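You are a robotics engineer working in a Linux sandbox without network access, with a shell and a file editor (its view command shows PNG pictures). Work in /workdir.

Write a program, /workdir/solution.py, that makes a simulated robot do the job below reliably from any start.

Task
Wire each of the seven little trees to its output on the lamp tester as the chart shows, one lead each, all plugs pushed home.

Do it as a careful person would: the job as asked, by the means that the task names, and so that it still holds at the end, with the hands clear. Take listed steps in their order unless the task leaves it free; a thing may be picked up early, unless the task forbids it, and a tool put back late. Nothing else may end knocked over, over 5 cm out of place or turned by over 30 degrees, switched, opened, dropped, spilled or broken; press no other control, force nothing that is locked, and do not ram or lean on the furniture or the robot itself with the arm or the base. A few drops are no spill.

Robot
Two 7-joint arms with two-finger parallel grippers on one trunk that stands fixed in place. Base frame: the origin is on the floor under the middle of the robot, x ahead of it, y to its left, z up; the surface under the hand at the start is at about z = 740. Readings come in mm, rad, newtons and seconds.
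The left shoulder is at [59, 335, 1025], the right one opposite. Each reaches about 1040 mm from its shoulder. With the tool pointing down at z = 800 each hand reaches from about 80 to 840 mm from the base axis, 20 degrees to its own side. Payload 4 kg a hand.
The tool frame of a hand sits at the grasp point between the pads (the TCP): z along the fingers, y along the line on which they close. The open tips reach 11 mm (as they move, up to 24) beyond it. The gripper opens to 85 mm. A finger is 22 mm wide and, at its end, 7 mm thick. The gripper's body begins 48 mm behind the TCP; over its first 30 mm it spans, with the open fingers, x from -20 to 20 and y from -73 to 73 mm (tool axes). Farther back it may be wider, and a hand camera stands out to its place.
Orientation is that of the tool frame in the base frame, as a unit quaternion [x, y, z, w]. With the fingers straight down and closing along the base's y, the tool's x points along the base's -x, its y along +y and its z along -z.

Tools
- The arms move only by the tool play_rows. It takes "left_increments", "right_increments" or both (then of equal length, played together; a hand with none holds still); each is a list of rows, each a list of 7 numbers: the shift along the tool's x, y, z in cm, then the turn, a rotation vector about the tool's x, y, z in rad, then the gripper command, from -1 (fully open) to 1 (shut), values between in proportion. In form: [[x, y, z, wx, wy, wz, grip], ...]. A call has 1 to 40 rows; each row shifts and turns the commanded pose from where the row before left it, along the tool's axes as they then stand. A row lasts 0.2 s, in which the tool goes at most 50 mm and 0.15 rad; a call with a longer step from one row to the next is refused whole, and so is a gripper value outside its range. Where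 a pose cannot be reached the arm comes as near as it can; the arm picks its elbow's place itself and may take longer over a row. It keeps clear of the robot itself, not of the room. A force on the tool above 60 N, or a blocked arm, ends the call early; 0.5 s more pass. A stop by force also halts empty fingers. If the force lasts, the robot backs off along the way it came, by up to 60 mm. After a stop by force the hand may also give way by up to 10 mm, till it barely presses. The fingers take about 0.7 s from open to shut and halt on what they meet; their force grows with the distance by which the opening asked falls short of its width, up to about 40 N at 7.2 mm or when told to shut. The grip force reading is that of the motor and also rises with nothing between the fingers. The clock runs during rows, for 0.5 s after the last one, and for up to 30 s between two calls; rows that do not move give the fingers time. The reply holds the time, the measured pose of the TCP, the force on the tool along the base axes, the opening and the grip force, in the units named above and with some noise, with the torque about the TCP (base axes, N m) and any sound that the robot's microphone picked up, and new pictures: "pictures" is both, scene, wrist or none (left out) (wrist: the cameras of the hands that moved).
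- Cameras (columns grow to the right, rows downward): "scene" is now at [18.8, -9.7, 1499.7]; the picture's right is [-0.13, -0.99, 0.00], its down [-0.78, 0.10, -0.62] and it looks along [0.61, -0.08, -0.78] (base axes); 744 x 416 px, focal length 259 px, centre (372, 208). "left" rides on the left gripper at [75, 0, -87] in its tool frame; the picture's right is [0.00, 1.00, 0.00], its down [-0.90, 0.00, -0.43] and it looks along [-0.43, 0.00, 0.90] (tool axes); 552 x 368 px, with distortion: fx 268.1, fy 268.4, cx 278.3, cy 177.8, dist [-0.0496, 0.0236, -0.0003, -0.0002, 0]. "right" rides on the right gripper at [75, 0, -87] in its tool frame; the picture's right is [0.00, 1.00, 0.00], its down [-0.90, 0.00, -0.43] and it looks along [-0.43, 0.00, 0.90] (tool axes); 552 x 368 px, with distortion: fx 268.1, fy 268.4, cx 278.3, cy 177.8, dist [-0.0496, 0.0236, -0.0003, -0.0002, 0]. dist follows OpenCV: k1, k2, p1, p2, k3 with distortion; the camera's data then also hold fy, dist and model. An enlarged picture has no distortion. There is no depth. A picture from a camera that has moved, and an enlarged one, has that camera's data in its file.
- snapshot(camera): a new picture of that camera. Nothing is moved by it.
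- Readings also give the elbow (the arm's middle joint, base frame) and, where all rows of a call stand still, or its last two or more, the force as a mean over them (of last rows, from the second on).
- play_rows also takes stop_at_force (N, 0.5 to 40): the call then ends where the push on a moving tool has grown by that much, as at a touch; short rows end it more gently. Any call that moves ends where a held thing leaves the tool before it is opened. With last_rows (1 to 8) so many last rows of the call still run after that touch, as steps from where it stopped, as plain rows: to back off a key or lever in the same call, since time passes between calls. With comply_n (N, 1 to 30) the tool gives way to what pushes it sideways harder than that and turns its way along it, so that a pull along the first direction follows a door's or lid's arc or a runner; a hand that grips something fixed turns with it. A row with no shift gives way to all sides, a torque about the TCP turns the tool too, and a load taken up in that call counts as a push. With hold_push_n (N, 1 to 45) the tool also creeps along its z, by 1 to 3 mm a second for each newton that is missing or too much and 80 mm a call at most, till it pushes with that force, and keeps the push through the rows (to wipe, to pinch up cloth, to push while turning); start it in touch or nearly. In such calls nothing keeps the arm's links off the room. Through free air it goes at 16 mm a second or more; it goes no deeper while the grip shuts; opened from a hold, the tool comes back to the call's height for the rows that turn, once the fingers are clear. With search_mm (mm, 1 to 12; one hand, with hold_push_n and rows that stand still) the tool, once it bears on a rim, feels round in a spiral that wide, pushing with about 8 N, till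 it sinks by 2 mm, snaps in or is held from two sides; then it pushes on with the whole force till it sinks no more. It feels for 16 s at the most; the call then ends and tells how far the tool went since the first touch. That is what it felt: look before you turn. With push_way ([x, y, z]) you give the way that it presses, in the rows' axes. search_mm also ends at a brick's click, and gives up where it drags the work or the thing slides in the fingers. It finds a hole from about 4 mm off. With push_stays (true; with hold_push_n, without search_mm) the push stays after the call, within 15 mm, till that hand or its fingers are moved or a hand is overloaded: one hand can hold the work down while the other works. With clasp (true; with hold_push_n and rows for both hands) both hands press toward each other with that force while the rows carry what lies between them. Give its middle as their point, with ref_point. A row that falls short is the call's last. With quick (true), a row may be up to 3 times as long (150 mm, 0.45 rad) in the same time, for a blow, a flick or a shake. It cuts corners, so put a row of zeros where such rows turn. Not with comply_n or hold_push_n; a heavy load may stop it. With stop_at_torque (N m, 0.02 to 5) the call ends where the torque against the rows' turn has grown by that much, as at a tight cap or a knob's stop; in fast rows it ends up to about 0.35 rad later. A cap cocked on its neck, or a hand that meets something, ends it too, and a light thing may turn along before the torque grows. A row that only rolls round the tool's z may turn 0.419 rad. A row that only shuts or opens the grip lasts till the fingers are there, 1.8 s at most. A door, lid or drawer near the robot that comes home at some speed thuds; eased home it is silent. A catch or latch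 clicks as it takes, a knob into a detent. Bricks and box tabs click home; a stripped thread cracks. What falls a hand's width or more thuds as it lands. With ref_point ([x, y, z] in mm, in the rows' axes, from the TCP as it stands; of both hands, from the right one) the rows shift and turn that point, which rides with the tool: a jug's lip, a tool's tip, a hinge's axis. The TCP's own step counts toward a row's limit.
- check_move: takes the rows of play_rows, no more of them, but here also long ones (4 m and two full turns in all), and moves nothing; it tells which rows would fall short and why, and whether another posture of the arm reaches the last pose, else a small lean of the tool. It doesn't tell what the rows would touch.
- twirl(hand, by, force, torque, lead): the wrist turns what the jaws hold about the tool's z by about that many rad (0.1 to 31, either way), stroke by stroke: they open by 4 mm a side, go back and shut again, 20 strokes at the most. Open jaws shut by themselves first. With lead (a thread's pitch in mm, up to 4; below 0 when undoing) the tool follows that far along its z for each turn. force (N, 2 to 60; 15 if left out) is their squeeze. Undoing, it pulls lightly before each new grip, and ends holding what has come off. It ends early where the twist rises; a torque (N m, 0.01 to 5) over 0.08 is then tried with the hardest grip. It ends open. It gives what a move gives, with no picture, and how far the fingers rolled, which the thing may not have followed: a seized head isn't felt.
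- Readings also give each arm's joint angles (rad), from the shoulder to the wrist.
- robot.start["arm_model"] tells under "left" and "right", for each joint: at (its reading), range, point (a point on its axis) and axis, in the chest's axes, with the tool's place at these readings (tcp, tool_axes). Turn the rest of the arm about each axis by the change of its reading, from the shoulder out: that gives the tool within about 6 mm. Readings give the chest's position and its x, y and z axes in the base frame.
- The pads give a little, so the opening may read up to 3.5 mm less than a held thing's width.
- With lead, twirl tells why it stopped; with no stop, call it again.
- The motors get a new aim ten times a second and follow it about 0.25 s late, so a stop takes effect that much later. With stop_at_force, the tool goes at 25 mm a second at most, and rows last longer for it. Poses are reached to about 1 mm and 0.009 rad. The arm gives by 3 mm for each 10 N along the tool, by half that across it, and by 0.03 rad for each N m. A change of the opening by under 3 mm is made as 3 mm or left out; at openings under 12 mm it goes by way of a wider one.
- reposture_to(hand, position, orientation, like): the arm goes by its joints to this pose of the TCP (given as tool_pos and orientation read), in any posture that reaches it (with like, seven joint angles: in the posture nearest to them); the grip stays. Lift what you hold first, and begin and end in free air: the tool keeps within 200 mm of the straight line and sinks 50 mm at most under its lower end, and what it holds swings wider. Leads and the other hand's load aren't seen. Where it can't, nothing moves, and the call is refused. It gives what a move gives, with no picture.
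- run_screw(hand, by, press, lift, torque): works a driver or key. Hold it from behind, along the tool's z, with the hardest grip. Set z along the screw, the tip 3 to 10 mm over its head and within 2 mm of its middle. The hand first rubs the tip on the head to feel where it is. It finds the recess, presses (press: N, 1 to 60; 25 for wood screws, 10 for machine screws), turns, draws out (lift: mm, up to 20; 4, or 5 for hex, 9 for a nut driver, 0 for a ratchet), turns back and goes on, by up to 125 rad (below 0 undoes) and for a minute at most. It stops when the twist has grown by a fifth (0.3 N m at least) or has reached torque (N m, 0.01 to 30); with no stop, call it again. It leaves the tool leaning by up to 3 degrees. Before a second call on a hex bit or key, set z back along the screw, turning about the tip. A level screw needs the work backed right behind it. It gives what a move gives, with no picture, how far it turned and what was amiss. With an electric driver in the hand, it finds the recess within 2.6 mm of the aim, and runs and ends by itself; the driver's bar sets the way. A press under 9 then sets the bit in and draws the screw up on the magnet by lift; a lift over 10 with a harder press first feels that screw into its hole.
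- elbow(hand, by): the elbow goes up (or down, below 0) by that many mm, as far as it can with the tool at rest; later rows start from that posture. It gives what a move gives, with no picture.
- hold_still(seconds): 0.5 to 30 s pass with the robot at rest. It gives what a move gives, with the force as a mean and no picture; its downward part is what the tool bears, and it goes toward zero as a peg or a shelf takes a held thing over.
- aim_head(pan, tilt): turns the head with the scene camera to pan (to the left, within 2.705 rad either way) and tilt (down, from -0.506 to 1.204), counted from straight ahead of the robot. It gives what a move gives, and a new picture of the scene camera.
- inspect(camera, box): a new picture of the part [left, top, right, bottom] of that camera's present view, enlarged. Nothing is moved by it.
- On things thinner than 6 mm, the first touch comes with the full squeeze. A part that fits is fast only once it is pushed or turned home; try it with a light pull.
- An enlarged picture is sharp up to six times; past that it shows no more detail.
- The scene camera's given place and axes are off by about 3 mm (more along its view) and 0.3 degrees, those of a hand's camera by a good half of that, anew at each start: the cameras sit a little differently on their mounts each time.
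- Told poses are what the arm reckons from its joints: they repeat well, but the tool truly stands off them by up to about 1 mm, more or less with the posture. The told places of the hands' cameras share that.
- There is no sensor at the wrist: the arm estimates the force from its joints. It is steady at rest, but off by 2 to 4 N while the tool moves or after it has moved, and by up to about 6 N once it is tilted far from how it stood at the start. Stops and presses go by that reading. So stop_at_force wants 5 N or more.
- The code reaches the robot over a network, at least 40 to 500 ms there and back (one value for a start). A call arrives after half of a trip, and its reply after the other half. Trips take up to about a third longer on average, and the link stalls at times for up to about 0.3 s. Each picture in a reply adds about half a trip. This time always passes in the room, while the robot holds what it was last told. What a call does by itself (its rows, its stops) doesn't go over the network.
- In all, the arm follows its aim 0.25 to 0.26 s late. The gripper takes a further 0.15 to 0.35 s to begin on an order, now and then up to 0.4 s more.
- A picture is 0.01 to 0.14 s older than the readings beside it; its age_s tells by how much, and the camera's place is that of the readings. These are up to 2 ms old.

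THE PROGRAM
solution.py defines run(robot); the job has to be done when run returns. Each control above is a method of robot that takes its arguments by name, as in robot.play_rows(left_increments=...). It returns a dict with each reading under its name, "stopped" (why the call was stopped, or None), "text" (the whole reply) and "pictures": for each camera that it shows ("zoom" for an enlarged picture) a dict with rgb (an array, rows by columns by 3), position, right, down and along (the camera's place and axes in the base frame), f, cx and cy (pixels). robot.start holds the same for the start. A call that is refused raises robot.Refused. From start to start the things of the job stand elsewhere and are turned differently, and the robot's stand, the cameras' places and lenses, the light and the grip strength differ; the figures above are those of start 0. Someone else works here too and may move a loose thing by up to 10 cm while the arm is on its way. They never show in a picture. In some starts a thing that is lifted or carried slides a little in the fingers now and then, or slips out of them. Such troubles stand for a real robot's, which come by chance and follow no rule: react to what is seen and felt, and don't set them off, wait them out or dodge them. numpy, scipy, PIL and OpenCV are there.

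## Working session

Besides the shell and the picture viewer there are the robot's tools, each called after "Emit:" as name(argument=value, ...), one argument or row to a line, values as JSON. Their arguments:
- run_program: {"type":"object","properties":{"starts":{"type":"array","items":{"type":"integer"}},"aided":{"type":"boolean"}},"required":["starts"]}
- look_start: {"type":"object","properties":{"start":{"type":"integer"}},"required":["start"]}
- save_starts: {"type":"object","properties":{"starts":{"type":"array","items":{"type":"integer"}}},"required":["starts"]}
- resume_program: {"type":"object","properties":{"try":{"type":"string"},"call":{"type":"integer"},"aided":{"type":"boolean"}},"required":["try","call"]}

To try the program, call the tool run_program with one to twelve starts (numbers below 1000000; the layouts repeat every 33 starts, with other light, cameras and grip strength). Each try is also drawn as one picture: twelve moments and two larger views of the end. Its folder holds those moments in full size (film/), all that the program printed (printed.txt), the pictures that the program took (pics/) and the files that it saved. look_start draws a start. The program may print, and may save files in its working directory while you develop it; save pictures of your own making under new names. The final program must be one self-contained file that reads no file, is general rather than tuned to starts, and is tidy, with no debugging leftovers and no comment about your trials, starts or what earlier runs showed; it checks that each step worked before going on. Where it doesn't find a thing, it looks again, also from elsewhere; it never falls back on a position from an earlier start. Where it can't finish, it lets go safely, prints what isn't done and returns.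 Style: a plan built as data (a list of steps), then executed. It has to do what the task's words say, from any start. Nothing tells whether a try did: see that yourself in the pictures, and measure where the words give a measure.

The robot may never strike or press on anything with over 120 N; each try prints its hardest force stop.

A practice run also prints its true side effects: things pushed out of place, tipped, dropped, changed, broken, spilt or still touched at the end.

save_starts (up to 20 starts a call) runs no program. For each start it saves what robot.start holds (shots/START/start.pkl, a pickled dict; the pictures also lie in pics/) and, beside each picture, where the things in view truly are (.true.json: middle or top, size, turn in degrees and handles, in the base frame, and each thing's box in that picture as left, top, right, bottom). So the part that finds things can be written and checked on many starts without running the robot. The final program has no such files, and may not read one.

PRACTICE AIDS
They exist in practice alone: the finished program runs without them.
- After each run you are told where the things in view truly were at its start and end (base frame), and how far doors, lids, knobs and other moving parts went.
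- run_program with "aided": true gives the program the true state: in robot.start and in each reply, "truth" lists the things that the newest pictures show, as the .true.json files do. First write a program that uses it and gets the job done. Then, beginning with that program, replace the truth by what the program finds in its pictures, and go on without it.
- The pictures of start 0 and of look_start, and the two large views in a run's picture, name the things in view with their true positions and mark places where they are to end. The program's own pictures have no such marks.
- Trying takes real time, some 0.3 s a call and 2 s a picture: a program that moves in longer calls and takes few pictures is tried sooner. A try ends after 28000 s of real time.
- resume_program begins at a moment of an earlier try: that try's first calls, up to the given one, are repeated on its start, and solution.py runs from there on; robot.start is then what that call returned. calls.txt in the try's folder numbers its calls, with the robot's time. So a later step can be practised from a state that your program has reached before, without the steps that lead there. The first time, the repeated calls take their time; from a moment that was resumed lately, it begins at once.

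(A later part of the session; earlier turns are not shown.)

View /workdir/tmp/m.png

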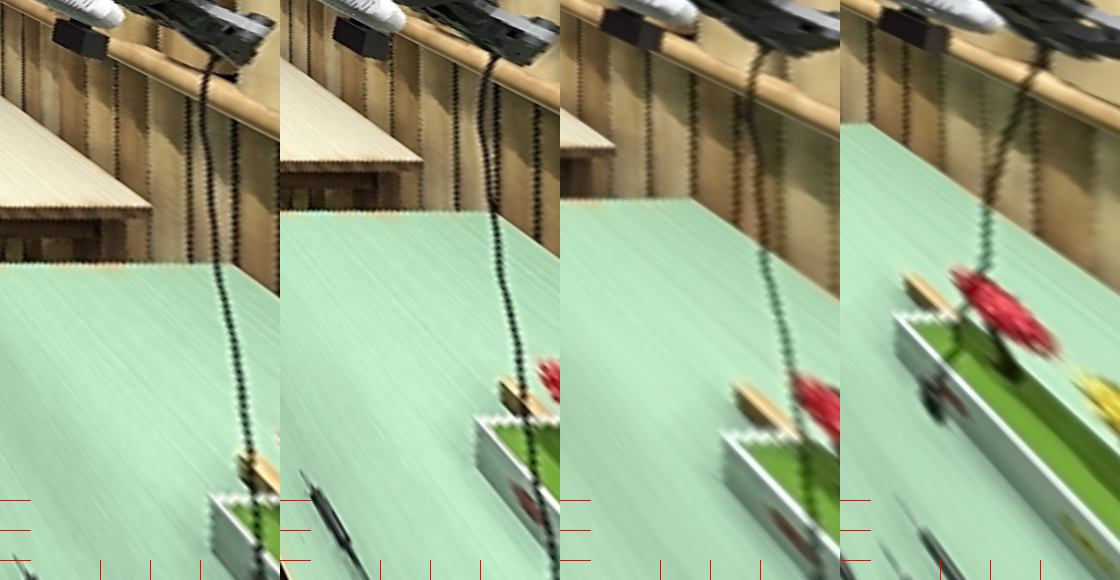

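```bash
cd /workdir; wc -l src/*.py; cat build.sh; cat src/a_head.py src/b_boxes.py
```

```text
  158 src/a_head.py
  232 src/b_boxes.py
  210 src/c_leads.py
  174 src/d_hands.py
  247 src/e_choices.py
  326 src/f_job.py
   74 src/z_debug.py
 1421 total
#!/bin/bash
# build.sh [steps]  -> development build
cd /workdir; cat src/[a-z]_*.py > solution.py; echo "STEPS, SNAPS = ${1:-99}, ${2:-0}" >> solution.py; python -m pyflakes solution.py 2>/dev/null; python -c "import ast;ast.parse(open('solution.py').read())"
"""Wire each little tree to its output on the lamp tester, as the chart shows.

The head camera finds the boxes, reads the chart and follows every cord from plug to
plug. The hands move one plug at a time, aim by their own cameras and push until the
plug snaps home. Lengths are in mm, angles in rad. A yaw is the way in which a pin points.
"""
from dataclasses import dataclass, field, replace
from functools import cached_property, lru_cache
from itertools import combinations

import cv2
import numpy as np
from scipy import ndimage
from scipy.optimize import linear_sum_assignment
from scipy.spatial import cKDTree
from scipy.spatial.transform import Rotation

# The things of the job. Places along a plug count from the middle of its body.
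TABLE = 740.0
PLUG_RADIUS, CORD_RADIUS = 7.0, 2.0
PLUG_Z = TABLE + PLUG_RADIUS
CORD_Z = TABLE + CORD_RADIUS
SOCKET_Z = TABLE + 30.0
RING_RADIUS = 8.0
BODY_END, PIN_END, CONE_END = 13.0, 27.0, -23.0
CORD_LENGTH, CORD_STRIDE = 441.0, 7.0
TROUGH_TOP, TREE_TOP = TABLE + 55.0, TABLE + 165.0
LEADS_DEPTH = 320.0
LEADS_HALF_WIDTH = 600.0

# The hands. Heights are those of the grasp point between the pads.
FINGER_TIPS, FINGER_WIDTH, FINGER_THICKNESS = 24.0, 22.0, 7.0
GRASP_Z = TABLE + FINGER_TIPS + 1.0
CARRY_Z = TABLE + 78.0
HOVER_Z = TABLE + 110.0
HOIST_Z, HOIST_PITCH = TABLE + 530.0, -0.9
HANG_BACK, LAID_LENGTH = 35.0, 420.0
PUSH_RESERVE = 32.0
GRIP_AT = -7.0
OPEN, PINCH, SHUT = 21.0, 13.0, 0.0
TRIES = 8

UP = np.array([0.0, 0.0, 1.0])


class Mishap(Exception):
    """A step did not go as it should; it may be tried again after a new look."""


# ---------------------------------------------------------------- geometry and pictures

def ahead(yaw):
    return np.array([np.cos(yaw), np.sin(yaw), 0.0])


def leftward(yaw):
    return ahead(yaw + np.pi / 2)


def wrap(angle):
    return (angle + np.pi) % (2 * np.pi) - np.pi


def at_height(point, z):
    return np.array([point[0], point[1], z], float)


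def local(points, origin, yaw):
    """Level coordinates (ahead, leftward) of points in a frame that stands at origin."""
    frame = np.array([ahead(yaw)[:2], leftward(yaw)[:2]])
    return (np.asarray(points)[..., :2] - origin[:2]) @ frame.T


def project(cam, points):
    """Pixels (column, row) of base-frame points."""
    axes = np.array([cam["right"], cam["down"], cam["along"]], np.float32)
    q = (np.asarray(points, np.float32) - np.asarray(cam["position"], np.float32)) @ axes.T
    depth = np.maximum(q[..., 2], 1.0)
    x, y = q[..., 0] / depth, q[..., 1] / depth
    if "dist" in cam:
        k1, k2, p1, p2, k3 = (float(k) for k in cam["dist"])
        r2 = np.minimum(x * x + y * y, 4.0)
        gain = 1 + r2 * (k1 + r2 * (k2 + r2 * k3))
        x, y = (x * gain + 2 * p1 * x * y + p2 * (r2 + 2 * x * x),
                y * gain + 2 * p2 * x * y + p1 * (r2 + 2 * y * y))
    return np.stack([cam["cx"] + cam["f"] * x, cam["cy"] + cam.get("fy", cam["f"]) * y], -1)


def slide_to_height(points, eye, z):
    """Where the lines of sight from eye through points meet the height z."""
    rays = np.asarray(points, float) - eye
    return eye + rays * ((z - eye[2]) / rays[..., 2:])


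class View:
    """A plane as some pictures show it: pixel (row, col) is origin + row*down + col*right."""

    def __init__(self, cams, origin, down, right, shape):
        self.origin, self.down, self.right = origin, down, right
        self.step = np.linalg.norm(right)
        self.eye = np.asarray(cams[0]["position"], float)
        points = self.place(*np.indices(shape, np.float32))
        self.rgb = np.zeros((*shape, 3), np.float32)
        best = np.zeros(shape, np.float32)
        for cam in cams:
            u, v = np.moveaxis(project(cam, points).astype(np.float32), -1, 0).copy()
            height, width = cam["rgb"].shape[:2]
            margin = np.minimum(np.minimum(u, width - 1 - u), np.minimum(v, height - 1 - v))
            part = cv2.remap(np.asarray(cam["rgb"], np.float32), u, v, cv2.INTER_LINEAR)
            np.copyto(self.rgb, part, where=(margin > best)[..., None])
            best = np.maximum(best, margin)
        self.seen = best > 0

    @classmethod
    def level(cls, cams, origin, yaw, along, across, step=1.0):
        """The level plane through origin, over two ranges of the frame that stands there."""
        corner = origin + along[1] * ahead(yaw) + across[1] * leftward(yaw)
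        shape = [int((high - low) / step) + 1 for low, high in (along, across)]
        return cls(cams, corner, -step * ahead(yaw), -step * leftward(yaw), shape)

    @classmethod
    def upright(cls, cams, origin, yaw, half_height, half_width, step):
        """The upright plane through origin that faces a pin with this yaw."""
        corner = origin + half_height * UP + half_width * leftward(yaw)
        shape = [int(2 * half / step) + 1 for half in (half_height, half_width)]
        return cls(cams, corner, -step * UP, -step * leftward(yaw), shape)

    def place(self, rows, cols):
        return self.origin + np.multiply.outer(rows, self.down) + np.multiply.outer(cols, self.right)

    def pixel(self, points):
        """(rows, cols) of points in the plane; a level plane also takes them without z."""
        n = np.shape(points)[-1]
        offset = points - self.origin[:n]
        return np.array([offset @ axis[:n] / (axis @ axis) for axis in (self.down, self.right)])

    def sample(self, image, points, order=1, outside=0.0):
        return ndimage.map_coordinates(image, self.pixel(points), order=order, cval=outside)


def blur(image, sigma):
    return cv2.GaussianBlur(image, (0, 0), sigma)


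def peaks(image, spacing, floor):
    """(rows, cols) of the local maxima above floor."""
    return np.nonzero((image >= cv2.dilate(image, np.ones((spacing, spacing)))) & (image > floor))


def grid(*ranges):
    """All combinations of the values in the ranges, one a row."""
    return np.stack(np.meshgrid(*ranges, indexing="ij"), -1).reshape(-1, len(ranges))


def span(low, high, step):
    return np.arange(low, high + step / 2, step)


# ---------------------------------------------------------------- boxes and their sockets

@dataclass(eq=False)
class Box:
    """The tester or a trough. Its place is the middle of its row of sockets."""
    name: str
    count: int
    pitch: float
    width: float
    top: float
    has_trees: bool
    depth: float = 100.0
    place: np.ndarray = None
    yaw: float = 0.0
    looks: np.ndarray = None
    filled: set = field(default_factory=set)

    def offsets(self):
        return self.pitch * ((self.count - 1) / 2 - np.arange(self.count))

    def socket(self, index):
        return self.place + self.offsets()[index] * leftward(self.yaw)

    def corners(self):
        return np.array([at_height(self.place + a * ahead(self.yaw) + b * leftward(self.yaw), z)
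                         for a, b, z in grid([0, self.depth], [-self.width / 2, self.width / 2],
                                             [TABLE, self.top])])

    def holds(self, points, margin):
        """Which points lie in the box or among its trees, or within margin of them."""
        inward, across = np.moveaxis(local(points, self.place, self.yaw), -1, 0)
        top = np.where(self.has_trees & (inward > 35 - margin), TREE_TOP, self.top)
        return ((inward > -margin) & (inward < self.depth + margin)
                & (abs(across) < self.width / 2 + margin) & (points[..., 2] < top + margin))


@dataclass(frozen=True)
class Socket:
    box: Box
    index: int

    @property
    def place(self):
        return self.box.socket(self.index)

    @property
    def filled(self):
        return self.index in self.box.filled

    def __str__(self):
        return f"socket {self.index + 1} of the {self.box.name}"


def new_boxes():
    return [Box("tester", 7, 38.0, 276.0, TABLE + 70, False),
            Box("long trough", 4, 62.0, 258.0, TROUGH_TOP, True),
            Box("short trough", 3, 62.0, 196.0, TROUGH_TOP, True)]


def ring_map(view):
    """How much each point of an upright view looks like the middle of a socket's ring."""
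    step = view.step
    image = blur(np.log(view.rgb + 12), 0.5 / step)
    gx, gy = (cv2.Sobel(image, cv2.CV_32F, *d) / (8 * step) for d in ((1, 0), (0, 1)))
    total = np.zeros(image.shape[:2], np.float32)
    turns = np.linspace(0, np.pi, 8, endpoint=False)
    for turn in turns:
        c, s = float(np.cos(turn)), float(np.sin(turn))
        radial = np.linalg.norm(c * gx + s * gy, axis=2)
        tangent = np.linalg.norm(c * gy - s * gx, axis=2)
        edge = blur((radial - tangent) / (radial + tangent + 0.06), 0.6 / step)
        for radius, weight in ((RING_RADIUS, 0.7), (2.3, 0.3)):
            for side in (-radius / step, radius / step):
                shift = np.float32([[1, 0, -side * c], [0, 1, -side * s]])
                total += weight * cv2.warpAffine(edge, shift, total.shape[::-1])
    return total / (2 * len(turns))


def ring_scores(view, rings, points):
    """The ring map at points of the sockets' height, seen through the upright view."""
    normal = np.cross(view.down, view.right)
    rays = points - view.eye
    through = view.eye + rays * ((view.origin - view.eye) @ normal / (rays @ normal))[..., None]
    return view.sample(rings, through)


def top_view(cams, box, place, yaw, margin):
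    """The front strip of a box's top, as it would look at this place."""
    half = box.width / 2 + 6 + margin
    return View.level(cams, at_height(place, box.top), yaw, (-8 - margin, 42 + margin), (-half, half))


def find_boxes(cams, middle):
    """The three boxes near middle, known by their rows of empty rings; None if one is missing."""
    view = View.upright(cams, at_height(middle, SOCKET_Z), 0.0, 170, LEADS_HALF_WIDTH, 0.7)
    rings = ring_map(view)
    spots = slide_to_height(view.place(*peaks(rings, 15, 0.22)), view.eye, SOCKET_Z)
    boxes = new_boxes()
    for box in boxes:
        if not len(spots):
            return None
        yaws = span(-0.55, 0.55, 0.005)
        lefts = np.array([leftward(yaw) for yaw in yaws])
        middles = spots[:, None, None] - box.offsets()[:, None, None] * lefts
        sockets = middles[..., None, :] + box.offsets()[:, None] * lefts[:, None]
        scores = ring_scores(view, rings, sockets)
        fit = scores.mean(-1) + 0.3 * scores.min(-1)
        best = np.unravel_index(fit.argmax(), fit.shape)
        if fit[best] < 0.3:
            return None
        near = sockets[best][:, None] + grid(span(-2.5, 2.5, 0.25), span(-2.5, 2.5, 0.25), [0])
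        found = near[np.arange(box.count), ring_scores(view, rings, near).argmax(1)]
        left = box.offsets() @ found
        box.place, box.yaw = found.mean(0), np.arctan2(-left[0], left[1])
        box.looks = top_view(cams, box, box.place, box.yaw, 0).rgb
        spots = spots[abs(local(spots, box.place, box.yaw)[:, 1]) > box.width / 2]
    return boxes


def follow_box(cams, box):
    """Find a box again by the look of its top. Returns False if it is not to be seen."""
    def best_match(place, yaws, margin):
        matches = []
        for yaw in yaws:
            view = top_view(cams, box, place, yaw, margin)
            _, score, _, (col, row) = cv2.minMaxLoc(
                cv2.matchTemplate(view.rgb, box.looks, cv2.TM_CCOEFF_NORMED))
            matches.append((score, place + (row - margin) * view.down + (col - margin) * view.right, yaw))
        return max(matches, key=lambda match: match[0])

    score, place, yaw = best_match(box.place, box.yaw + span(-0.01, 0.01, 0.005), 4)
    if score < 0.93:
        score, place, yaw = best_match(box.place, box.yaw + span(-0.48, 0.48, 0.04), 125)
        score, place, yaw = best_match(place, yaw + span(-0.03, 0.03, 0.005), 6)
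    if score < 0.6:
        return False
    box.place, box.yaw = place, yaw
    return True


def looks_empty(cams, socket):
    """Whether the whole ring of a socket is to be seen."""
    view = View.upright(cams, socket.place, socket.box.yaw, 20, 20, 0.7)
    score = ring_map(view)[23:35, 23:35].max()
    RINGS.append(round(float(score), 2))
    return score > 0.37

RINGS = []

def ring_colour(cams, socket):
    """The colour of a tree's ring, against the white of its trough."""
    view = View.upright(cams, socket.place, socket.box.yaw, 14, 14, 0.5)
    radius = np.hypot(*(np.indices(view.seen.shape) - 28)) / 2
    return (np.median(view.rgb[(radius > 3.5) & (radius < 6.5)], 0)
            / np.median(view.rgb[(radius > 11) & (radius < 14)], 0))


# ---------------------------------------------------------------- the chart

GLYPHS = {
    1: "..### ##### ..### ..### ..### ..### ..###",
    2: ".###. ##.## ##.## ..##. .##.. ##... #####",
    3: ".###. ##.## ...## ..##. ...## ##.## .###.",
    4: "..##. .###. .###. ##.#. ##.#. ##### ...#.",
    5: "##### ##... ####. ##.## ...## ##.## .###.",
    6: ".###. ##.## ##... ##### ##.## ##.## .###.",
    7: "##### ...## ...## ..##. .##.. .##.. .##..",
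}


def blobs_on_paper(rgb, mask):
    """The blobs of a mask that have white paper all round: (middle, points, colour against it)."""
    count, labels, stats, middles = cv2.connectedComponentsWithStats(mask.astype(np.uint8))
    bright = np.percentile(rgb.min(2), 95)
    found = []
    for k in range(1, count):
        if stats[k, cv2.CC_STAT_AREA] < 100:
            continue
        blob = (labels == k).astype(np.uint8)
        rim = cv2.dilate(blob, np.ones((11, 11))) > cv2.dilate(blob, np.ones((5, 5)))
        paper = np.percentile(rgb[rim], 40, axis=0)
        if paper.min() > 0.65 * bright and paper.min() > 0.75 * paper.max():
            found.append((middles[k], np.argwhere(blob)[:, ::-1], np.median(rgb[blob > 0], 0) / paper))
    return found


def even_row(blobs, count):
    """The heaviest row of so many evenly spaced blobs, from left to right; None if there is none."""
    middles = np.array([blob[0] for blob in blobs]).reshape(-1, 2)
    rows = []
    for first, last in combinations(middles[np.argsort(middles[:, 0])], 2):
        misses = np.linalg.norm(np.linspace(first, last, count)[:, None] - middles, axis=2)
        if misses.min(1).max() < 0.25 * (last[0] - first[0]) / (count - 1):
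            rows.append([blobs[k] for k in misses.argmin(1)])
    return max(rows, key=lambda row: min(len(blob[1]) for blob in row), default=None)


def read_chart(cam):
    """The chart's columns as (colour of the tree, number of its output); None if unclear."""
    rgb = blur(np.asarray(cam["rgb"], np.float32) + 1, 0.6)
    value = rgb.max(2)
    dark = value < 0.55 * cv2.morphologyEx(value, cv2.MORPH_CLOSE, np.ones((25, 25)))
    digits = even_row([blob for blob in blobs_on_paper(rgb, dark) if np.ptp(blob[2]) < 0.12], len(GLYPHS))
    if digits is None:
        return None
    middles = np.array([blob[0] for blob in digits])
    row = (middles[-1] - middles[0]) / (len(digits) - 1)
    pitch = np.linalg.norm(row)

    tinted = cv2.morphologyEx((rgb.min(2) < 0.72 * value).astype(np.uint8), cv2.MORPH_OPEN,
                              np.ones((int(pitch / 4),) * 2))
    discs = {}
    for middle, points, colour in blobs_on_paper(rgb, tinted):
        k = int(np.argmin(abs((middles - middle) @ row)))
        if 0.2 < len(points) / pitch ** 2 < 0.7 and 1.5 < (middles[k] - middle)[1] / pitch < 4:
            discs[k] = middle, colour
    if len(discs) < len(digits) - 1:
        return None
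    rises = np.polyfit(list(discs), [middles[k] - discs[k][0] for k in discs], 1)

    glyphs = np.array([[c == "#" for c in text if c != " "] for text in GLYPHS.values()], float)
    likeness = []
    for k, (_, points, _) in enumerate(digits):
        upright = np.linalg.solve(np.array([row, rises[0] * k + rises[1]]).T, points.T)
        shape = np.histogram2d(upright[1], upright[0], bins=(7, 5))[0].ravel()
        likeness.append([np.corrcoef(shape, glyph)[0, 1] for glyph in glyphs])
    columns, numbers = linear_sum_assignment(-np.array(likeness))
    if np.array(likeness)[columns, numbers].min() < 0.45:
        return None
    return [(discs[k][1] if k in discs else np.ones(3), list(GLYPHS)[n]) for k, n in zip(columns, numbers)]
```

```bash
cd /workdir; cat src/c_leads.py src/d_hands.py
```

```text
# ---------------------------------------------------------------- plugs and cords

@dataclass(eq=False)
class Plug:
    """An end of a lead, loose on the table or in a socket."""
    place: np.ndarray
    yaw: float
    socket: Socket = None
    doubtful: bool = False
    partner: "Plug" = None
    cord: np.ndarray = None
    sureness: float = 0.0

    def point(self, along, across=0.0):
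        return (self.place + np.multiply.outer(along, ahead(self.yaw))
                + np.multiply.outer(across, leftward(self.yaw)))

    def lies_as(self, other, distance):
        return np.linalg.norm(self.place - other.place) < distance and abs(wrap(self.yaw - other.yaw)) < 0.6


class TableView(View):
    """The table from above, with maps of where it is hidden by cords and by plugs."""

    def mapped(self, boxes):
        behind = np.zeros(self.seen.shape, np.uint8)
        for box in boxes:
            outline = self.pixel(slide_to_height(box.corners(), self.eye, self.origin[2]))[::-1].T
            cv2.fillConvexPoly(behind, cv2.convexHull(np.int32(outline.round())), 1)
        red, green, blue = np.moveaxis(blur(self.rgb + 1, 0.6 / self.step), -1, 0)
        tint = green - (red + blue) / 2
        clear = self.seen & (behind == 0)
        lit = clear & (green >= np.percentile(green[clear], 50))
        bare_tint, bare_green = (self.background(image) for image in (tint, green))
        bare_tint = np.maximum(bare_tint, 1)
        self.light = green / bare_green
        on_table = blur(np.float32(clear & (bare_tint > 0.2 * np.median(tint[lit]))), 1 / self.step)
        self.on_table = on_table > 0.5
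        self.cords = np.clip(1 - tint / bare_tint, 0, 1) * self.on_table
        self.grey = np.clip(1 - tint / green / np.median((tint / green)[lit]), 0, 1) * self.seen
        return self

    def background(self, image):
        size = int(27 / self.step) | 1
        filled = cv2.morphologyEx(blur(image, 1.5 / self.step), cv2.MORPH_CLOSE, np.ones((size, size)))
        return blur(filled, 2 / self.step)

    def outline(self, image, places, yaws, along, across):
        """The mean of a map over points of a plug's outline, for plugs at many places and yaws."""
        axis = np.stack([np.cos(yaws), np.sin(yaws), 0 * yaws], -1)
        side = np.cross(axis, places - self.eye)
        side /= np.linalg.norm(side, axis=-1, keepdims=True)
        a, b = grid(along, across).T[..., None]
        points = places[:, None] + a * axis[:, None] + b * side[:, None]
        return self.sample(image, slide_to_height(points, self.eye, self.origin[2])).mean(-1)

    def body_fit(self, places, yaws):
        inside = self.outline(self.grey, places, yaws, span(-11, 11, 4.4), [-4.5, -1.5, 1.5, 4.5])
        beside = self.outline(self.grey, places, yaws, span(-11, 11, 4.4), [-7.5, 7.5])
        beyond = self.outline(self.grey, places, yaws, [-18, -15, 15, 18], [-5.5, 5.5])
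        ends = self.outline(self.grey, places, yaws, [-22, -19, -16, 16, 19, 22], [0])
        return inside - 0.4 * beside - 0.4 * beyond + 0.3 * ends

    def pin_fit(self, places, yaws):
        """How much the end ahead looks like a pin: bright, thin and without a cord."""
        return (self.outline(self.light, places, yaws, span(17, 23, 2), [-1, 0, 1])
                - self.outline(self.grey, places, yaws, span(15, 19, 2), [-2, 2])
                - self.outline(self.cords, places, yaws, span(31, 43, 3), [-2, 0, 2]))

    def plugs(self):
        """The plugs in the view. One whose pin is not plain is doubtful, and may be listed both ways round."""
        solid = blur(self.grey * self.cords * (self.light < 0.8), 4.5 / self.step)
        found = []
        for place in self.place(*peaks(solid, int(9 / self.step) | 1, 0.33)):
            yaw = 0.0
            for shift, turn in ((4.0, np.pi / 2), (1.5, 0.2), (0.6, 0.06)):
                tries = grid(*[np.linspace(-shift, shift, 5)] * 2, [0], np.linspace(-turn, turn, 13 if turn > 1 else 7))
                fits = self.body_fit(place + tries[:, :3], yaw + tries[:, 3])
                place, yaw = place + tries[fits.argmax(), :3], yaw + tries[fits.argmax(), 3]
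            found.append((fits.max(), place, yaw))
        plugs = []
        for fit, place, yaw in sorted(found, key=lambda item: -item[0]):
            apart = [abs(local(place, other.place, other.yaw)) / [20, 11] for other in plugs]
            if fit > 0.68 and all(gap.max() > 1 for gap in apart):
                ways = wrap(np.array([yaw, yaw + np.pi]))
                pins = self.pin_fit(np.array([place, place]), ways)
                plugs += [Plug(place, way, doubtful=pin < -0.35 or np.ptp(pins) < 0.5)
                          for way, pin in zip(ways, pins) if pin > pins.max() - 0.5]
        return plugs


def seated_plug(socket):
    return Plug(socket.place - BODY_END * ahead(socket.box.yaw), socket.box.yaw, socket)


def follow_cords(view, plugs):
    """For each two plugs, the cost and course of the likeliest cord between them."""
    stride, turns = CORD_STRIDE, np.array([0, -0.06, 0.06, -0.14, 0.14, -0.27, 0.27, -0.45, 0.45, -0.7, 0.7])
    astray = np.where(view.on_table, 3 * (1 - blur(view.cords, 0.8 / view.step) / 0.85).clip(0, 1) ** 2, 1.2)
    tails = np.array([slide_to_height(plug.point(CONE_END), view.eye, view.origin[2]) for plug in plugs])
    tails = tails[:, 0] + 1j * tails[:, 1]
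    yaws = np.array([plug.yaw for plug in plugs])
    seated = np.array([plug.socket is not None for plug in plugs], int)

    source, side = grid(np.arange(len(plugs)), np.arange(-4, 5)).T
    place = tails[source] + 1j * side * np.exp(1j * yaws[source])
    heading, cost = yaws[source] + np.pi, 0.05 * side ** 2
    history = [(place, source)]
    best = np.full((len(plugs), len(plugs)), np.inf)
    ends = {}
    for n in range(1, int((CORD_LENGTH + 90) / stride)):
        before = np.repeat(np.arange(len(place)), len(turns))
        turn = np.tile(turns, len(place))
        source, heading = source[before], heading[before] + turn
        move = stride * np.exp(1j * heading)
        place = place[before] + move
        cost = cost[before] + 9 * turn ** 2
        for point in (place, place - move / 2):
            cost += view.sample(astray, np.stack([point.real, point.imag], -1), outside=1.2) / 2
        least = np.full(len(plugs), np.inf)
        np.minimum.at(least, source, cost)
        keep = np.flatnonzero(cost < least[source] + 9)
        keep = keep[np.argsort(cost[keep])]
        cell = np.int64([source[keep], place[keep].real / 3, place[keep].imag / 2.5, heading[keep] / 0.2]).T
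        keep = keep[np.unique(cell @ [1 << 48, 1 << 32, 1 << 16, 1], return_index=True)[1]]
        keep = keep[np.argsort(cost[keep] - least[source[keep]])[:250 * len(plugs)]]
        source, place, heading, cost = source[keep], place[keep], heading[keep], cost[keep]
        history.append((place, before[keep]))

        if n * stride < CORD_LENGTH:
            for k in np.flatnonzero(cost == least[source]):
                if view.sample(astray, np.array([[place[k].real, place[k].imag]]), outside=1.2) < 0.5 > cost[k] / n:
                    ends[source[k], None] = n, k, 0
        gap = (tails - place[:, None]) * np.exp(-1j * yaws)
        for k, target in np.argwhere((abs(gap.real) <= stride) & (abs(gap.imag) < 7)):
            raised = seated[source[k]] + seated[target]
            excess = n * stride + gap[k, target].real - (CORD_LENGTH + 15 * raised)
            total = (cost[k] + 0.1 * gap[k, target].imag ** 2 + 9 * wrap(heading[k] - yaws[target]) ** 2
                     + 0.5 * (excess / (6 + 5 * raised)) ** 2)
            if total < best[source[k], target]:
                best[source[k], target], ends[source[k], target] = total, (n, k, excess)

    courses = {}
    for pair, (n, k, excess) in ends.items():
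        course = []
        for place, before in history[n::-1]:
            course.append([place[k].real, place[k].imag])
            k = before[k]
        courses[pair] = slide_to_height(np.insert(course[::-1], 2, view.origin[2], 1), view.eye, CORD_Z)
        EXCESS[pair] = excess
    return best, courses

EXCESS = {}

def cheapest_pairing(costs, alone):
    """The cheapest way to pair the ends, given what each costs if left alone: (cost, pairs)."""
    @lru_cache(maxsize=None)
    def solve(rest):
        if not rest:
            return 0.0, ()
        options = [(solve(rest[1:])[0] + alone[rest[0]], solve(rest[1:])[1])]
        for k, other in enumerate(rest[1:], 1):
            if costs[rest[0], other] < alone[rest[0]] + alone[other]:
                cost, pairs = solve(rest[1:k] + rest[k + 1:])
                options.append((cost + costs[rest[0], other], pairs + ((rest[0], other),)))
        return min(options)

    return solve(tuple(range(len(costs))))


def pair_plugs(view, plugs, wired, earlier):
    """Give each plug its partner, its cord and how sure that is.

    Wired are the sockets that belong together; pairs among the earlier plugs count where they still lie.
    Returns the plugs without the doubtful ones that no cord leads to.
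    """
    if not plugs:
        return []
    alone = [6.0 if plug.doubtful else 26.0 for plug in plugs]
    one_way, courses = follow_cords(view, plugs)
    costs = np.minimum(one_way, one_way.T)
    np.fill_diagonal(costs, np.inf)
    former = [next((old for old in earlier if old.sureness > 10 and plug.lies_as(old, 18)), None) for plug in plugs]
    for i, j in combinations(range(len(plugs)), 2):
        if former[i] and former[j] and former[i].partner is former[j]:
            costs[i, j] = costs[j, i] = min(costs[i, j], 40) - 12
    index = {plug.socket: k for k, plug in enumerate(plugs) if plug.socket}
    for i, j in combinations(index.values(), 2):
        costs[i, j] = costs[j, i] = np.inf
    for i, j in ((index[a], index[b]) for a, b in wired if a in index and b in index):
        costs[[i, j]] = costs[:, [i, j]] = np.inf
        costs[i, j] = costs[j, i] = 0
    for k, plug in enumerate(plugs):
        plug.cord = courses.get((k, None), plug.point([CONE_END]))
    total, pairs = cheapest_pairing(costs, alone)
    for i, j in pairs:
        without = costs.copy()
        without[i, j] = without[j, i] = np.inf
        sureness = cheapest_pairing(without, alone)[0] - total
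        if one_way[j, i] < one_way[i, j]:
            i, j = j, i
        course = courses.get((i, j))
        for plug, partner, order in ((plugs[i], plugs[j], 1), (plugs[j], plugs[i], -1)):
            plug.partner, plug.sureness = partner, sureness
            if one_way[i, j] < 60:
                plug.cord = course[::order]
            plug.cost, plug.excess = one_way[i, j], EXCESS.get((i, j))
    return [plug for plug in plugs if plug.partner or not plug.doubtful]


# ---------------------------------------------------------------- the hands

FINGERS_DOWN = np.diag([-1.0, 1.0, -1.0])

# Points on the outside of a hand that stands open for a plug, and of its camera, in the tool frame.
HULL = np.concatenate(
    [grid([-x, 0, x], [-y, 0, y], [z]) for z, x, y in (
        (24, 11, 17), (16, 11, 21), (3, 11, 22), (-10, 11, 23), (-18, 13, 33), (-27, 14, 42), (-33, 16, 45),
        (-39, 16, 49), (-45, 20, 52), (-55, 20, 58), (-66, 20, 64), (-90, 36, 45), (-130, 36, 45))]
    + [grid([55, 95], [-25, 25], [-70, -105])])


@dataclass(frozen=True)
class Pose:
    """A place of the tool. Its camera is behind it; lean rolls it about the way ahead."""
    place: np.ndarray
    yaw: float
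    lean: float = 0.0
    pitch: float = 0.0

    @property
    def axes(self):
        return Rotation.from_euler("ZXY", [self.yaw, self.lean, self.pitch]).as_matrix() @ FINGERS_DOWN

    def moved(self, forward=0.0, left=0.0, up=0.0):
        return replace(self, place=self.place + forward * ahead(self.yaw) + left * leftward(self.yaw) + up * UP)

    def drawn_back(self, distance):
        return replace(self, place=self.place - distance * self.axes[:, 2])

    def at(self, z):
        return replace(self, place=at_height(self.place, z))

    def hull(self):
        return self.place + HULL @ self.axes.T

    def clear_of(self, boxes, margin=3.0):
        return not any(box.holds(self.hull(), margin).any() for box in boxes)

    def steps_to(self, goal, stride):
        start, end = (np.array([*p.place, p.yaw, p.lean, p.pitch]) for p in (self, goal))
        change = end - start
        count = int(max(np.linalg.norm(change[:3]) / stride, np.linalg.norm(change[3:]) / 0.14)) + 1
        return [Pose(v[:3], *v[3:]) for v in np.linspace(start, end, count + 1)[1:]]


class Hand:
    """An arm with its gripper and camera."""

    def __init__(self, robot, name):
        self.robot, self.name = robot, name
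        self.side = 1 if name == "left" else -1
        self.shoulder = np.array([59.0, 335.0 * self.side, 1025.0])
        self.home = Pose(np.array([380.0, 470.0 * self.side, 990.0]), self.side * np.pi / 2)
        self.reply = robot.start
        self.opening = self.width
        self.depth = GRASP_Z - PLUG_Z  # how far beyond the grasp point the held plug's axis lies
        self.camera_shift = 0.0
        self.bias = np.zeros(3)  # where this hand sees things, less where the head sees them

    def own_yaw(self, yaw):
        """The same yaw, counted within the range through which this wrist turns."""
        middle = 1.96 * self.side
        return middle + wrap(yaw - middle)

    def reaches(self, pose):
        wrist = pose.place - 310 * pose.axes[:, 2]
        return (258 < np.linalg.norm(wrist - self.shoulder) < 722
                and -0.42 < self.side * self.own_yaw(pose.yaw) < 4.3)

    @property
    def pose(self):
        axes = Rotation.from_quat(self.reply[f"{self.name}_orientation"]).as_matrix()
        yaw, lean, pitch = Rotation.from_matrix(axes @ FINGERS_DOWN).as_euler("ZXY")
        return Pose(np.array(self.reply[f"{self.name}_tool_pos"], float), self.own_yaw(yaw), lean, pitch)

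    @property
    def width(self):
        return self.reply[f"{self.name}_grip_width"]

    @property
    def holds(self):
        return self.opening == SHUT and self.width > 1.5

    @property
    def holds_plug(self):
        return self.opening == SHUT and 12.3 < self.width < 15.0

    @property
    def camera(self):
        cam = self.reply["pictures"][self.name]
        return {**cam, "position": cam["position"] + self.camera_shift * np.asarray(cam["right"])}

    def rows(self, goals, stride, rest):
        grip = 1 - 2 * min(self.opening, 85) / 85
        path = [self.pose]
        for goal in goals:
            path += path[-1].steps_to(replace(goal, yaw=self.own_yaw(goal.yaw)), stride)
        return [[*(a.axes.T @ (b.place - a.place) / 10).tolist(),
                 *Rotation.from_matrix(a.axes.T @ b.axes).as_rotvec().tolist(), grip]
                for a, b in zip(path, path[1:])] + [[0.0] * 6 + [grip]] * rest

    def play(self, rows, look=False, **options):
        """Play rows; returns why they were stopped, or None."""
        for first in range(0, len(rows), 40):
            pictures = "wrist" if look and first + 40 >= len(rows) else "none"
            self.reply = self.robot.play_rows(**{f"{self.name}_increments": rows[first:first + 40]},
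                                              pictures=pictures, **options)
            if self.reply["stopped"]:
                break
        return self.reply["stopped"]

    def move(self, *goals, stride=45.0, look=False):
        """Go through free air by way of these poses, and make sure of arriving."""
        goal = goals[-1]
        stopped = self.play(self.rows(goals, stride, rest=2), look)
        if not stopped and np.linalg.norm(self.pose.place - goal.place) > 2:
            stopped = self.play(self.rows([goal], stride, rest=2), look)
        if stopped:
            raise Mishap(f"the {self.name} hand was stopped: {stopped}")
        if np.linalg.norm(self.pose.place - goal.place) > 5 or np.linalg.norm(self.pose.axes - goal.axes) > 0.08:
            raise Mishap(f"the {self.name} hand fell short of its aim")

    def feel(self, *goals, force=6.0, stride=5.0):
        """Go slowly by way of these poses; returns whether a touch ended the move."""
        return bool(self.play(self.rows(goals, stride, rest=0), stop_at_force=force))

    def set_opening(self, opening):
        self.opening = opening
        self.play(self.rows([], 0, rest=2))

    def push(self, force, search=None):
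        """Push straight ahead; returns whether a plug was heard to snap home."""
        options = {"search_mm": search} if search else {}
        self.play(self.rows([], 0, rest=10), hold_push_n=force, push_way=[-1, 0, 0], **options)
        return any("heard" in line and "snap" in line for line in self.reply["text"].splitlines())

    def park(self):
        """Rise along the fingers, clear of the trees, and go out of the head camera's view."""
        pose = self.pose
        if np.linalg.norm(pose.place - self.home.place) > 10:
            out = pose.drawn_back(max(0.0, HOVER_Z - pose.place[2]))
            over = replace(out, place=at_height(out.place - [40, 0, 0], max(out.place[2], TREE_TOP + 45)))
            self.move(out, over, self.home)


def centre_camera(hand):
    """The fingers centre the plug that they hold: take the camera's sideways error from that."""
    pose = hand.pose
    x, y, z = pose.axes.T
    step = 0.25
    view = View([hand.camera], pose.place + hand.depth * z + 10 * x - 20 * y, -step * x, step * y, (220, 161))
    image = np.log(view.rgb.mean(2) + 25)
    mirrored = np.ascontiguousarray(image[:, 20:-20][:, ::-1])
    hand.camera_shift -= (cv2.matchTemplate(image, mirrored, cv2.TM_CCOEFF_NORMED).argmax() - 20) * step / 2


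def find_socket(hand, socket):
    """Where the hand's camera sees this socket, by the empty rings of its box."""
    box = socket.box
    guess = socket.place + hand.bias
    view = View.upright([hand.camera], guess, box.yaw, 24, 95, 0.5)
    rings = ring_map(view)
    empty = np.array([box.socket(k) - socket.place for k in range(box.count)
                      if k not in box.filled and abs(k - socket.index) * box.pitch < 80])
    shifts = grid(span(-14, 14, 0.5), span(-10, 10, 0.25)) @ np.array([ahead(box.yaw), leftward(box.yaw)])
    scores = ring_scores(view, rings, guess + shifts[:, None] + empty).clip(0)
    best = (scores ** 2).sum(1).argmax()
    LOG("rings", scores[best], shifts[best])
    if scores[best].max() < 0.27:
        raise Mishap(f"{socket} is not where it was")
    return guess + shifts[best]
```

```bash
cd /workdir; cat src/e_choices.py
```

```text
# ---------------------------------------------------------------- what to take, and how

@dataclass
class Scene:
    """What one look of the head camera showed."""
    boxes: list
    view: TableView
    plugs: list
    setbacks: list

    def seated(self, socket):
        return next(plug for plug in self.plugs if plug.socket == socket)

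    def other_plugs(self, *plugs):
        """All plugs but these, as level points with their radius."""
        return np.concatenate([np.zeros((0, 3))] + [
            np.c_[other.point(span(-22, 26, 4))[:, :2], [4, 4, 4] + [7] * 6 + [5, 2, 2, 2]]
            for other in self.plugs if other not in plugs])

    def other_cords(self, plug):
        """The cords of all other leads, as level points with their radius."""
        return np.concatenate([np.zeros((0, 3))] + [
            cord_points(other.cord) for other in self.plugs if other not in (plug, plug.partner)])

    @cached_property
    def edge_room(self):
        """A map of how far the table's edge, or a box, is from each point."""
        return ndimage.distance_transform_edt(np.pad(self.view.on_table, 1))[1:-1, 1:-1] * self.view.step

    def setbacks_near(self, place):
        """How often a try to take hold of something here has failed."""
        return sum(np.linalg.norm((place - other)[:2]) < 12 for other in self.setbacks)

    def depth(self, points):
        """How far points lie in front of the row of boxes."""
        return np.mean([box.place[0] for box in self.boxes]) - np.asarray(points)[..., 0]


def cord_points(cord):
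    points = np.concatenate([cord, (cord[1:] + cord[:-1]) / 2])
    return np.c_[points[:, :2], np.full(len(points), CORD_RADIUS)]


def room_for_fingers(others, place, yaw, opening):
    """The gap between fingers that come down here and the nearest of the other things."""
    beyond = abs(local(others, place, yaw)) - [FINGER_WIDTH / 2, opening / 2 + FINGER_THICKNESS]
    return np.min(beyond.max(1) - others[:, 2], initial=50.0)


@dataclass
class Grasp:
    """The fingers come down at landing along the plug, and from there slide to its body.

    In a shallow grasp their tips stay above the cords beside the plug. Near a box the hand leans away from it.
    """
    hand: Hand
    plug: Plug
    landing: float
    opening: float
    shallow: bool
    lean: float
    backs_out: bool = False
    fit_to_plug_in: bool = True
    cost: float = 0.0

    @property
    def dip(self):
        """How much lower the one finger ends than the middle between the tips."""
        return 14 * abs(np.sin(self.lean))

    @property
    def depth(self):
        height = max(self.dip + 1, (2 * CORD_RADIUS + 0.5) * self.shallow)
        return FINGER_TIPS - (PLUG_RADIUS - height) / np.cos(self.lean)

    def pose(self, along):
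        return Pose(self.plug.point(along), self.plug.yaw, self.lean).drawn_back(self.depth)


def plan_grasp(scene, plug, hand):
    """How this hand can take a loose plug without catching another cord; None if it cannot."""
    plugs = scene.other_plugs(plug)
    things = np.r_[plugs, scene.other_cords(plug), cord_points(plug.cord[12:])]
    along, across = local(things, plug.place, plug.yaw).T
    crossings = along[abs(across) < 5]

    def crossed(low, high):
        return bool(((crossings > low) & (crossings < high)).any())

    def possible(pose):
        return (hand.reaches(pose) and hand.reaches(replace(pose, lean=0.0).at(HOVER_Z))
                and pose.clear_of(scene.boxes))

    setbacks = scene.setbacks_near(plug.place)
    options = []
    for landing, opening, usable, cost in ((GRIP_AT, OPEN, not crossed(-24, 10), 0),
                                           (-36, PINCH, not crossed(-50, -12), 25),
                                           (41, 3, not crossed(12, 55), 30)):
        room = room_for_fingers(plugs, plug.point(landing), plug.yaw, opening)
        shallow = room_for_fingers(things, plug.point(landing), plug.yaw, opening) < 1.5
        if usable and room > -1 and setbacks < 2:
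            leaning = (Grasp(hand, plug, landing, opening, shallow, lean) for lean in (0, -0.1, 0.1, -0.2, 0.2, -0.3, 0.3))
            grasp = next((g for g in leaning if possible(g.pose(landing)) and possible(g.pose(GRIP_AT))), None)
            if grasp:
                grasp.backs_out = landing <= GRIP_AT and crossed(-14, 32)
                grasp.fit_to_plug_in = abs(grasp.lean) < 0.25 and not crossed(-15, 15)
                grasp.cost = (cost + 40 * shallow + 15 * max(0.0, 3 - room) + 100 * abs(grasp.lean)
                              + 50 * (setbacks + plug.doubtful + crossed(-30, 32)))
                options.append(grasp)
    return min(options, key=lambda grasp: grasp.cost, default=None)


def seated_pose(place, yaw, lean, depth=GRASP_Z - PLUG_Z):
    """The pose of a hand whose plug, held so deep, is home in a socket at this place."""
    return Pose(place - (BODY_END - GRIP_AT) * ahead(yaw), yaw, lean).drawn_back(depth)


def plan_lean(hand, socket, filled):
    """The least lean with which this hand reaches a socket between the plugs; None if there is none."""
    box = socket.box
    neighbours = np.array([box.socket(k) - BODY_END * ahead(box.yaw) for k in filled if k != socket.index])
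    for lean in -hand.side * span(0, 0.75, 0.05):
        pose = seated_pose(socket.place, box.yaw, lean)
        if hand.reaches(pose.moved(PUSH_RESERVE)):
            gaps = np.linalg.norm(pose.hull()[:, None] - neighbours.reshape(-1, 3), axis=2)
            return lean if np.all(gaps > PLUG_RADIUS + 4) else None
    return None


def best_hand(hands, socket):
    """The hand that reaches a socket most easily."""
    return min(hands, key=lambda hand: np.linalg.norm(socket.place - hand.shoulder))


def hoisted(place):
    """The pose from which a lead hangs free over a place."""
    return Pose(at_height(place, HOIST_Z), 0.0, pitch=HOIST_PITCH).moved(HANG_BACK)


def free_spots(scene, lead, anchor):
    """Where on the table a plug may lie, its cord running to anchor: (places, yaws, how crowded)."""
    others = cKDTree(np.r_[scene.other_plugs(*lead), scene.other_cords(lead[0]), np.zeros((1, 3))][:, :2])
    places = grid(scene.depth(np.zeros(3)) - span(70, 300, 10), span(-540, 540, 15), [PLUG_Z])
    ways = (places - anchor) * [1, 1, 0]
    axes = places[:, None] + span(-45, 30, 15)[:, None] * (ways / np.linalg.norm(ways, axis=1)[:, None])[:, None]
    room = others.query(axes[..., :2])[0].min(1)
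    edge = scene.view.sample(scene.edge_room, axes).min(1)
    return places, np.arctan2(ways[:, 1], ways[:, 0]), 3 * (45 - room).clip(0) + 8 * (55 - edge).clip(0) + (abs(places[:, 1]) - 450).clip(0)


def can_take_at(scene, hand, pose):
    return hand.reaches(pose) and hand.reaches(pose.at(HOVER_Z)) and pose.clear_of(scene.boxes, 15)


def choose_landing(scene, grasp, socket, taker):
    """Where a hoisted lead's lower plug is best set down for the taker: (cost, pose); None if nowhere."""
    anchor = socket.place - 75 * ahead(socket.box.yaw)
    places, yaws, costs = free_spots(scene, (grasp.plug, grasp.plug.partner), anchor)
    slack = LAID_LENGTH - np.linalg.norm(places - anchor, axis=1)
    costs += 1.2 * slack + 2.5 * (150 - scene.depth(places)).clip(0) + 0.5 * (scene.depth(places) - 190).clip(0)
    for k in np.argsort(costs):
        pose = Pose(at_height(places[k], GRASP_Z), yaws[k])
        if slack[k] > 0 and can_take_at(scene, taker, pose) and grasp.hand.reaches(hoisted(pose.moved(PIN_END).place)):
            return costs[k], pose
    return None


def choose_lead(scene, hands, socket, mate):
    """The best unused lead for a socket: (grasp of one plug, landing of the other); None if none can be taken.

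    Leads near the boxes go first, since the loops will cover that part of the table.
    """
    options = []
    for hand in hands:
        lean = plan_lean(hand, socket, socket.box.filled)
        for plug in scene.plugs if lean is not None else []:
            grasp = plug.socket is None and plan_grasp(scene, plug, hand)
            landing = grasp and grasp.fit_to_plug_in and choose_landing(scene, grasp, socket, best_hand(hands, mate))
            if landing:
                cost = grasp.cost + landing[0] + 200 * abs(lean) + 0.7 * np.mean(scene.depth(plug.cord))
                options.append((cost + 60 * (plug.partner is None) + 1000 * (hand is not best_hand(hands, mate)), grasp, landing[1]))
    return min(options, key=lambda option: option[0])[1:] if options else None


def choose_grasp(scene, hands, plug, socket=None):
    """The best grasp of this plug, fit for plugging it in if a socket is given; None if there is none."""
    options = []
    for hand in hands:
        grasp = plan_grasp(scene, plug, hand)
        lean = plan_lean(hand, socket, socket.box.filled) if socket else 0.0
        if grasp and lean is not None and (grasp.fit_to_plug_in or socket is None):
            options.append((grasp.cost + 60 * abs(lean) + 20 * abs(hand.own_yaw(plug.yaw)), grasp))
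    return min(options, key=lambda option: option[0])[1] if options else None


def choose_spot(scene, plug, hands):
    """A free spot on the table, away from where this plug lay, that all these hands reach.

    An unused lead may lie under others, so its plug is not taken back over them.
    """
    begun = plug.partner and plug.partner.socket
    anchor = plug.cord[-1] if begun else plug.cord[len(plug.cord) // 3]
    places, yaws, costs = free_spots(scene, (plug,), anchor)
    travel = np.linalg.norm(places - plug.place, axis=1)
    costs += 0.3 * travel + 1000 * (travel < 50)
    if begun:
        slack = CORD_LENGTH - 10 - np.linalg.norm(places - anchor, axis=1)
        costs += 0.5 * slack + 1000 * (slack < 0)
    else:
        costs += 3 * (-local(places, plug.place, plug.yaw)[:, 0]).clip(0)
    for k in np.argsort(costs):
        pose = Pose(at_height(places[k], GRASP_Z), yaws[k])
        if all(can_take_at(scene, hand, pose) for hand in hands):
            return pose
    raise Mishap("there is no free spot on the table")


def choose_tug(scene, hands, plug, far_end):
    """Where to pinch a plug's cord and where to pull it: (hand, from, to); None if nowhere.

    The pull draws out the plug itself, or with far_end the other end of its cord.
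    """
    others, options = np.r_[scene.other_plugs(plug), scene.other_cords(plug)], []
    cord = plug.cord[::-1] if far_end else plug.cord
    held = plug.socket if far_end else plug.partner and plug.partner.socket
    for k in range(4, len(cord) - (12 if held else 4)):
        way = cord[k + 2] - cord[k - 2]
        heading = np.arctan2(way[1], way[0])
        room = room_for_fingers(others, cord[k], heading, PINCH)
        if room < -1:
            continue
        cost = k + 4 * max(0.0, 5 - room) + 40 * scene.setbacks_near(cord[k])
        for swerve in (0, -0.5, 0.5, -1.0, 1.0):
            goal = cord[k] + 75 * ahead(heading + swerve)
            if held and np.linalg.norm(goal - cord[-1]) > 0.85 * CORD_STRIDE * (len(cord) - k):
                continue
            if 60 < scene.depth(goal) < 255:
                options += [(cost + 12 * abs(swerve) + 0.4 * max(0.0, 120 - scene.depth(goal)) + abs(hand.own_yaw(yaw)),
                             hand, Pose(at_height(cord[k], GRASP_Z), yaw), Pose(at_height(goal, GRASP_Z), yaw))
                            for hand in hands for yaw in (heading, heading + np.pi)]
    for _, hand, start, end in sorted(options, key=lambda option: option[0]):
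        if all(hand.reaches(pose) and hand.reaches(pose.at(HOVER_Z)) and pose.clear_of(scene.boxes, 1)
               for pose in (start, end)):
            return hand, start, end
    return None
```

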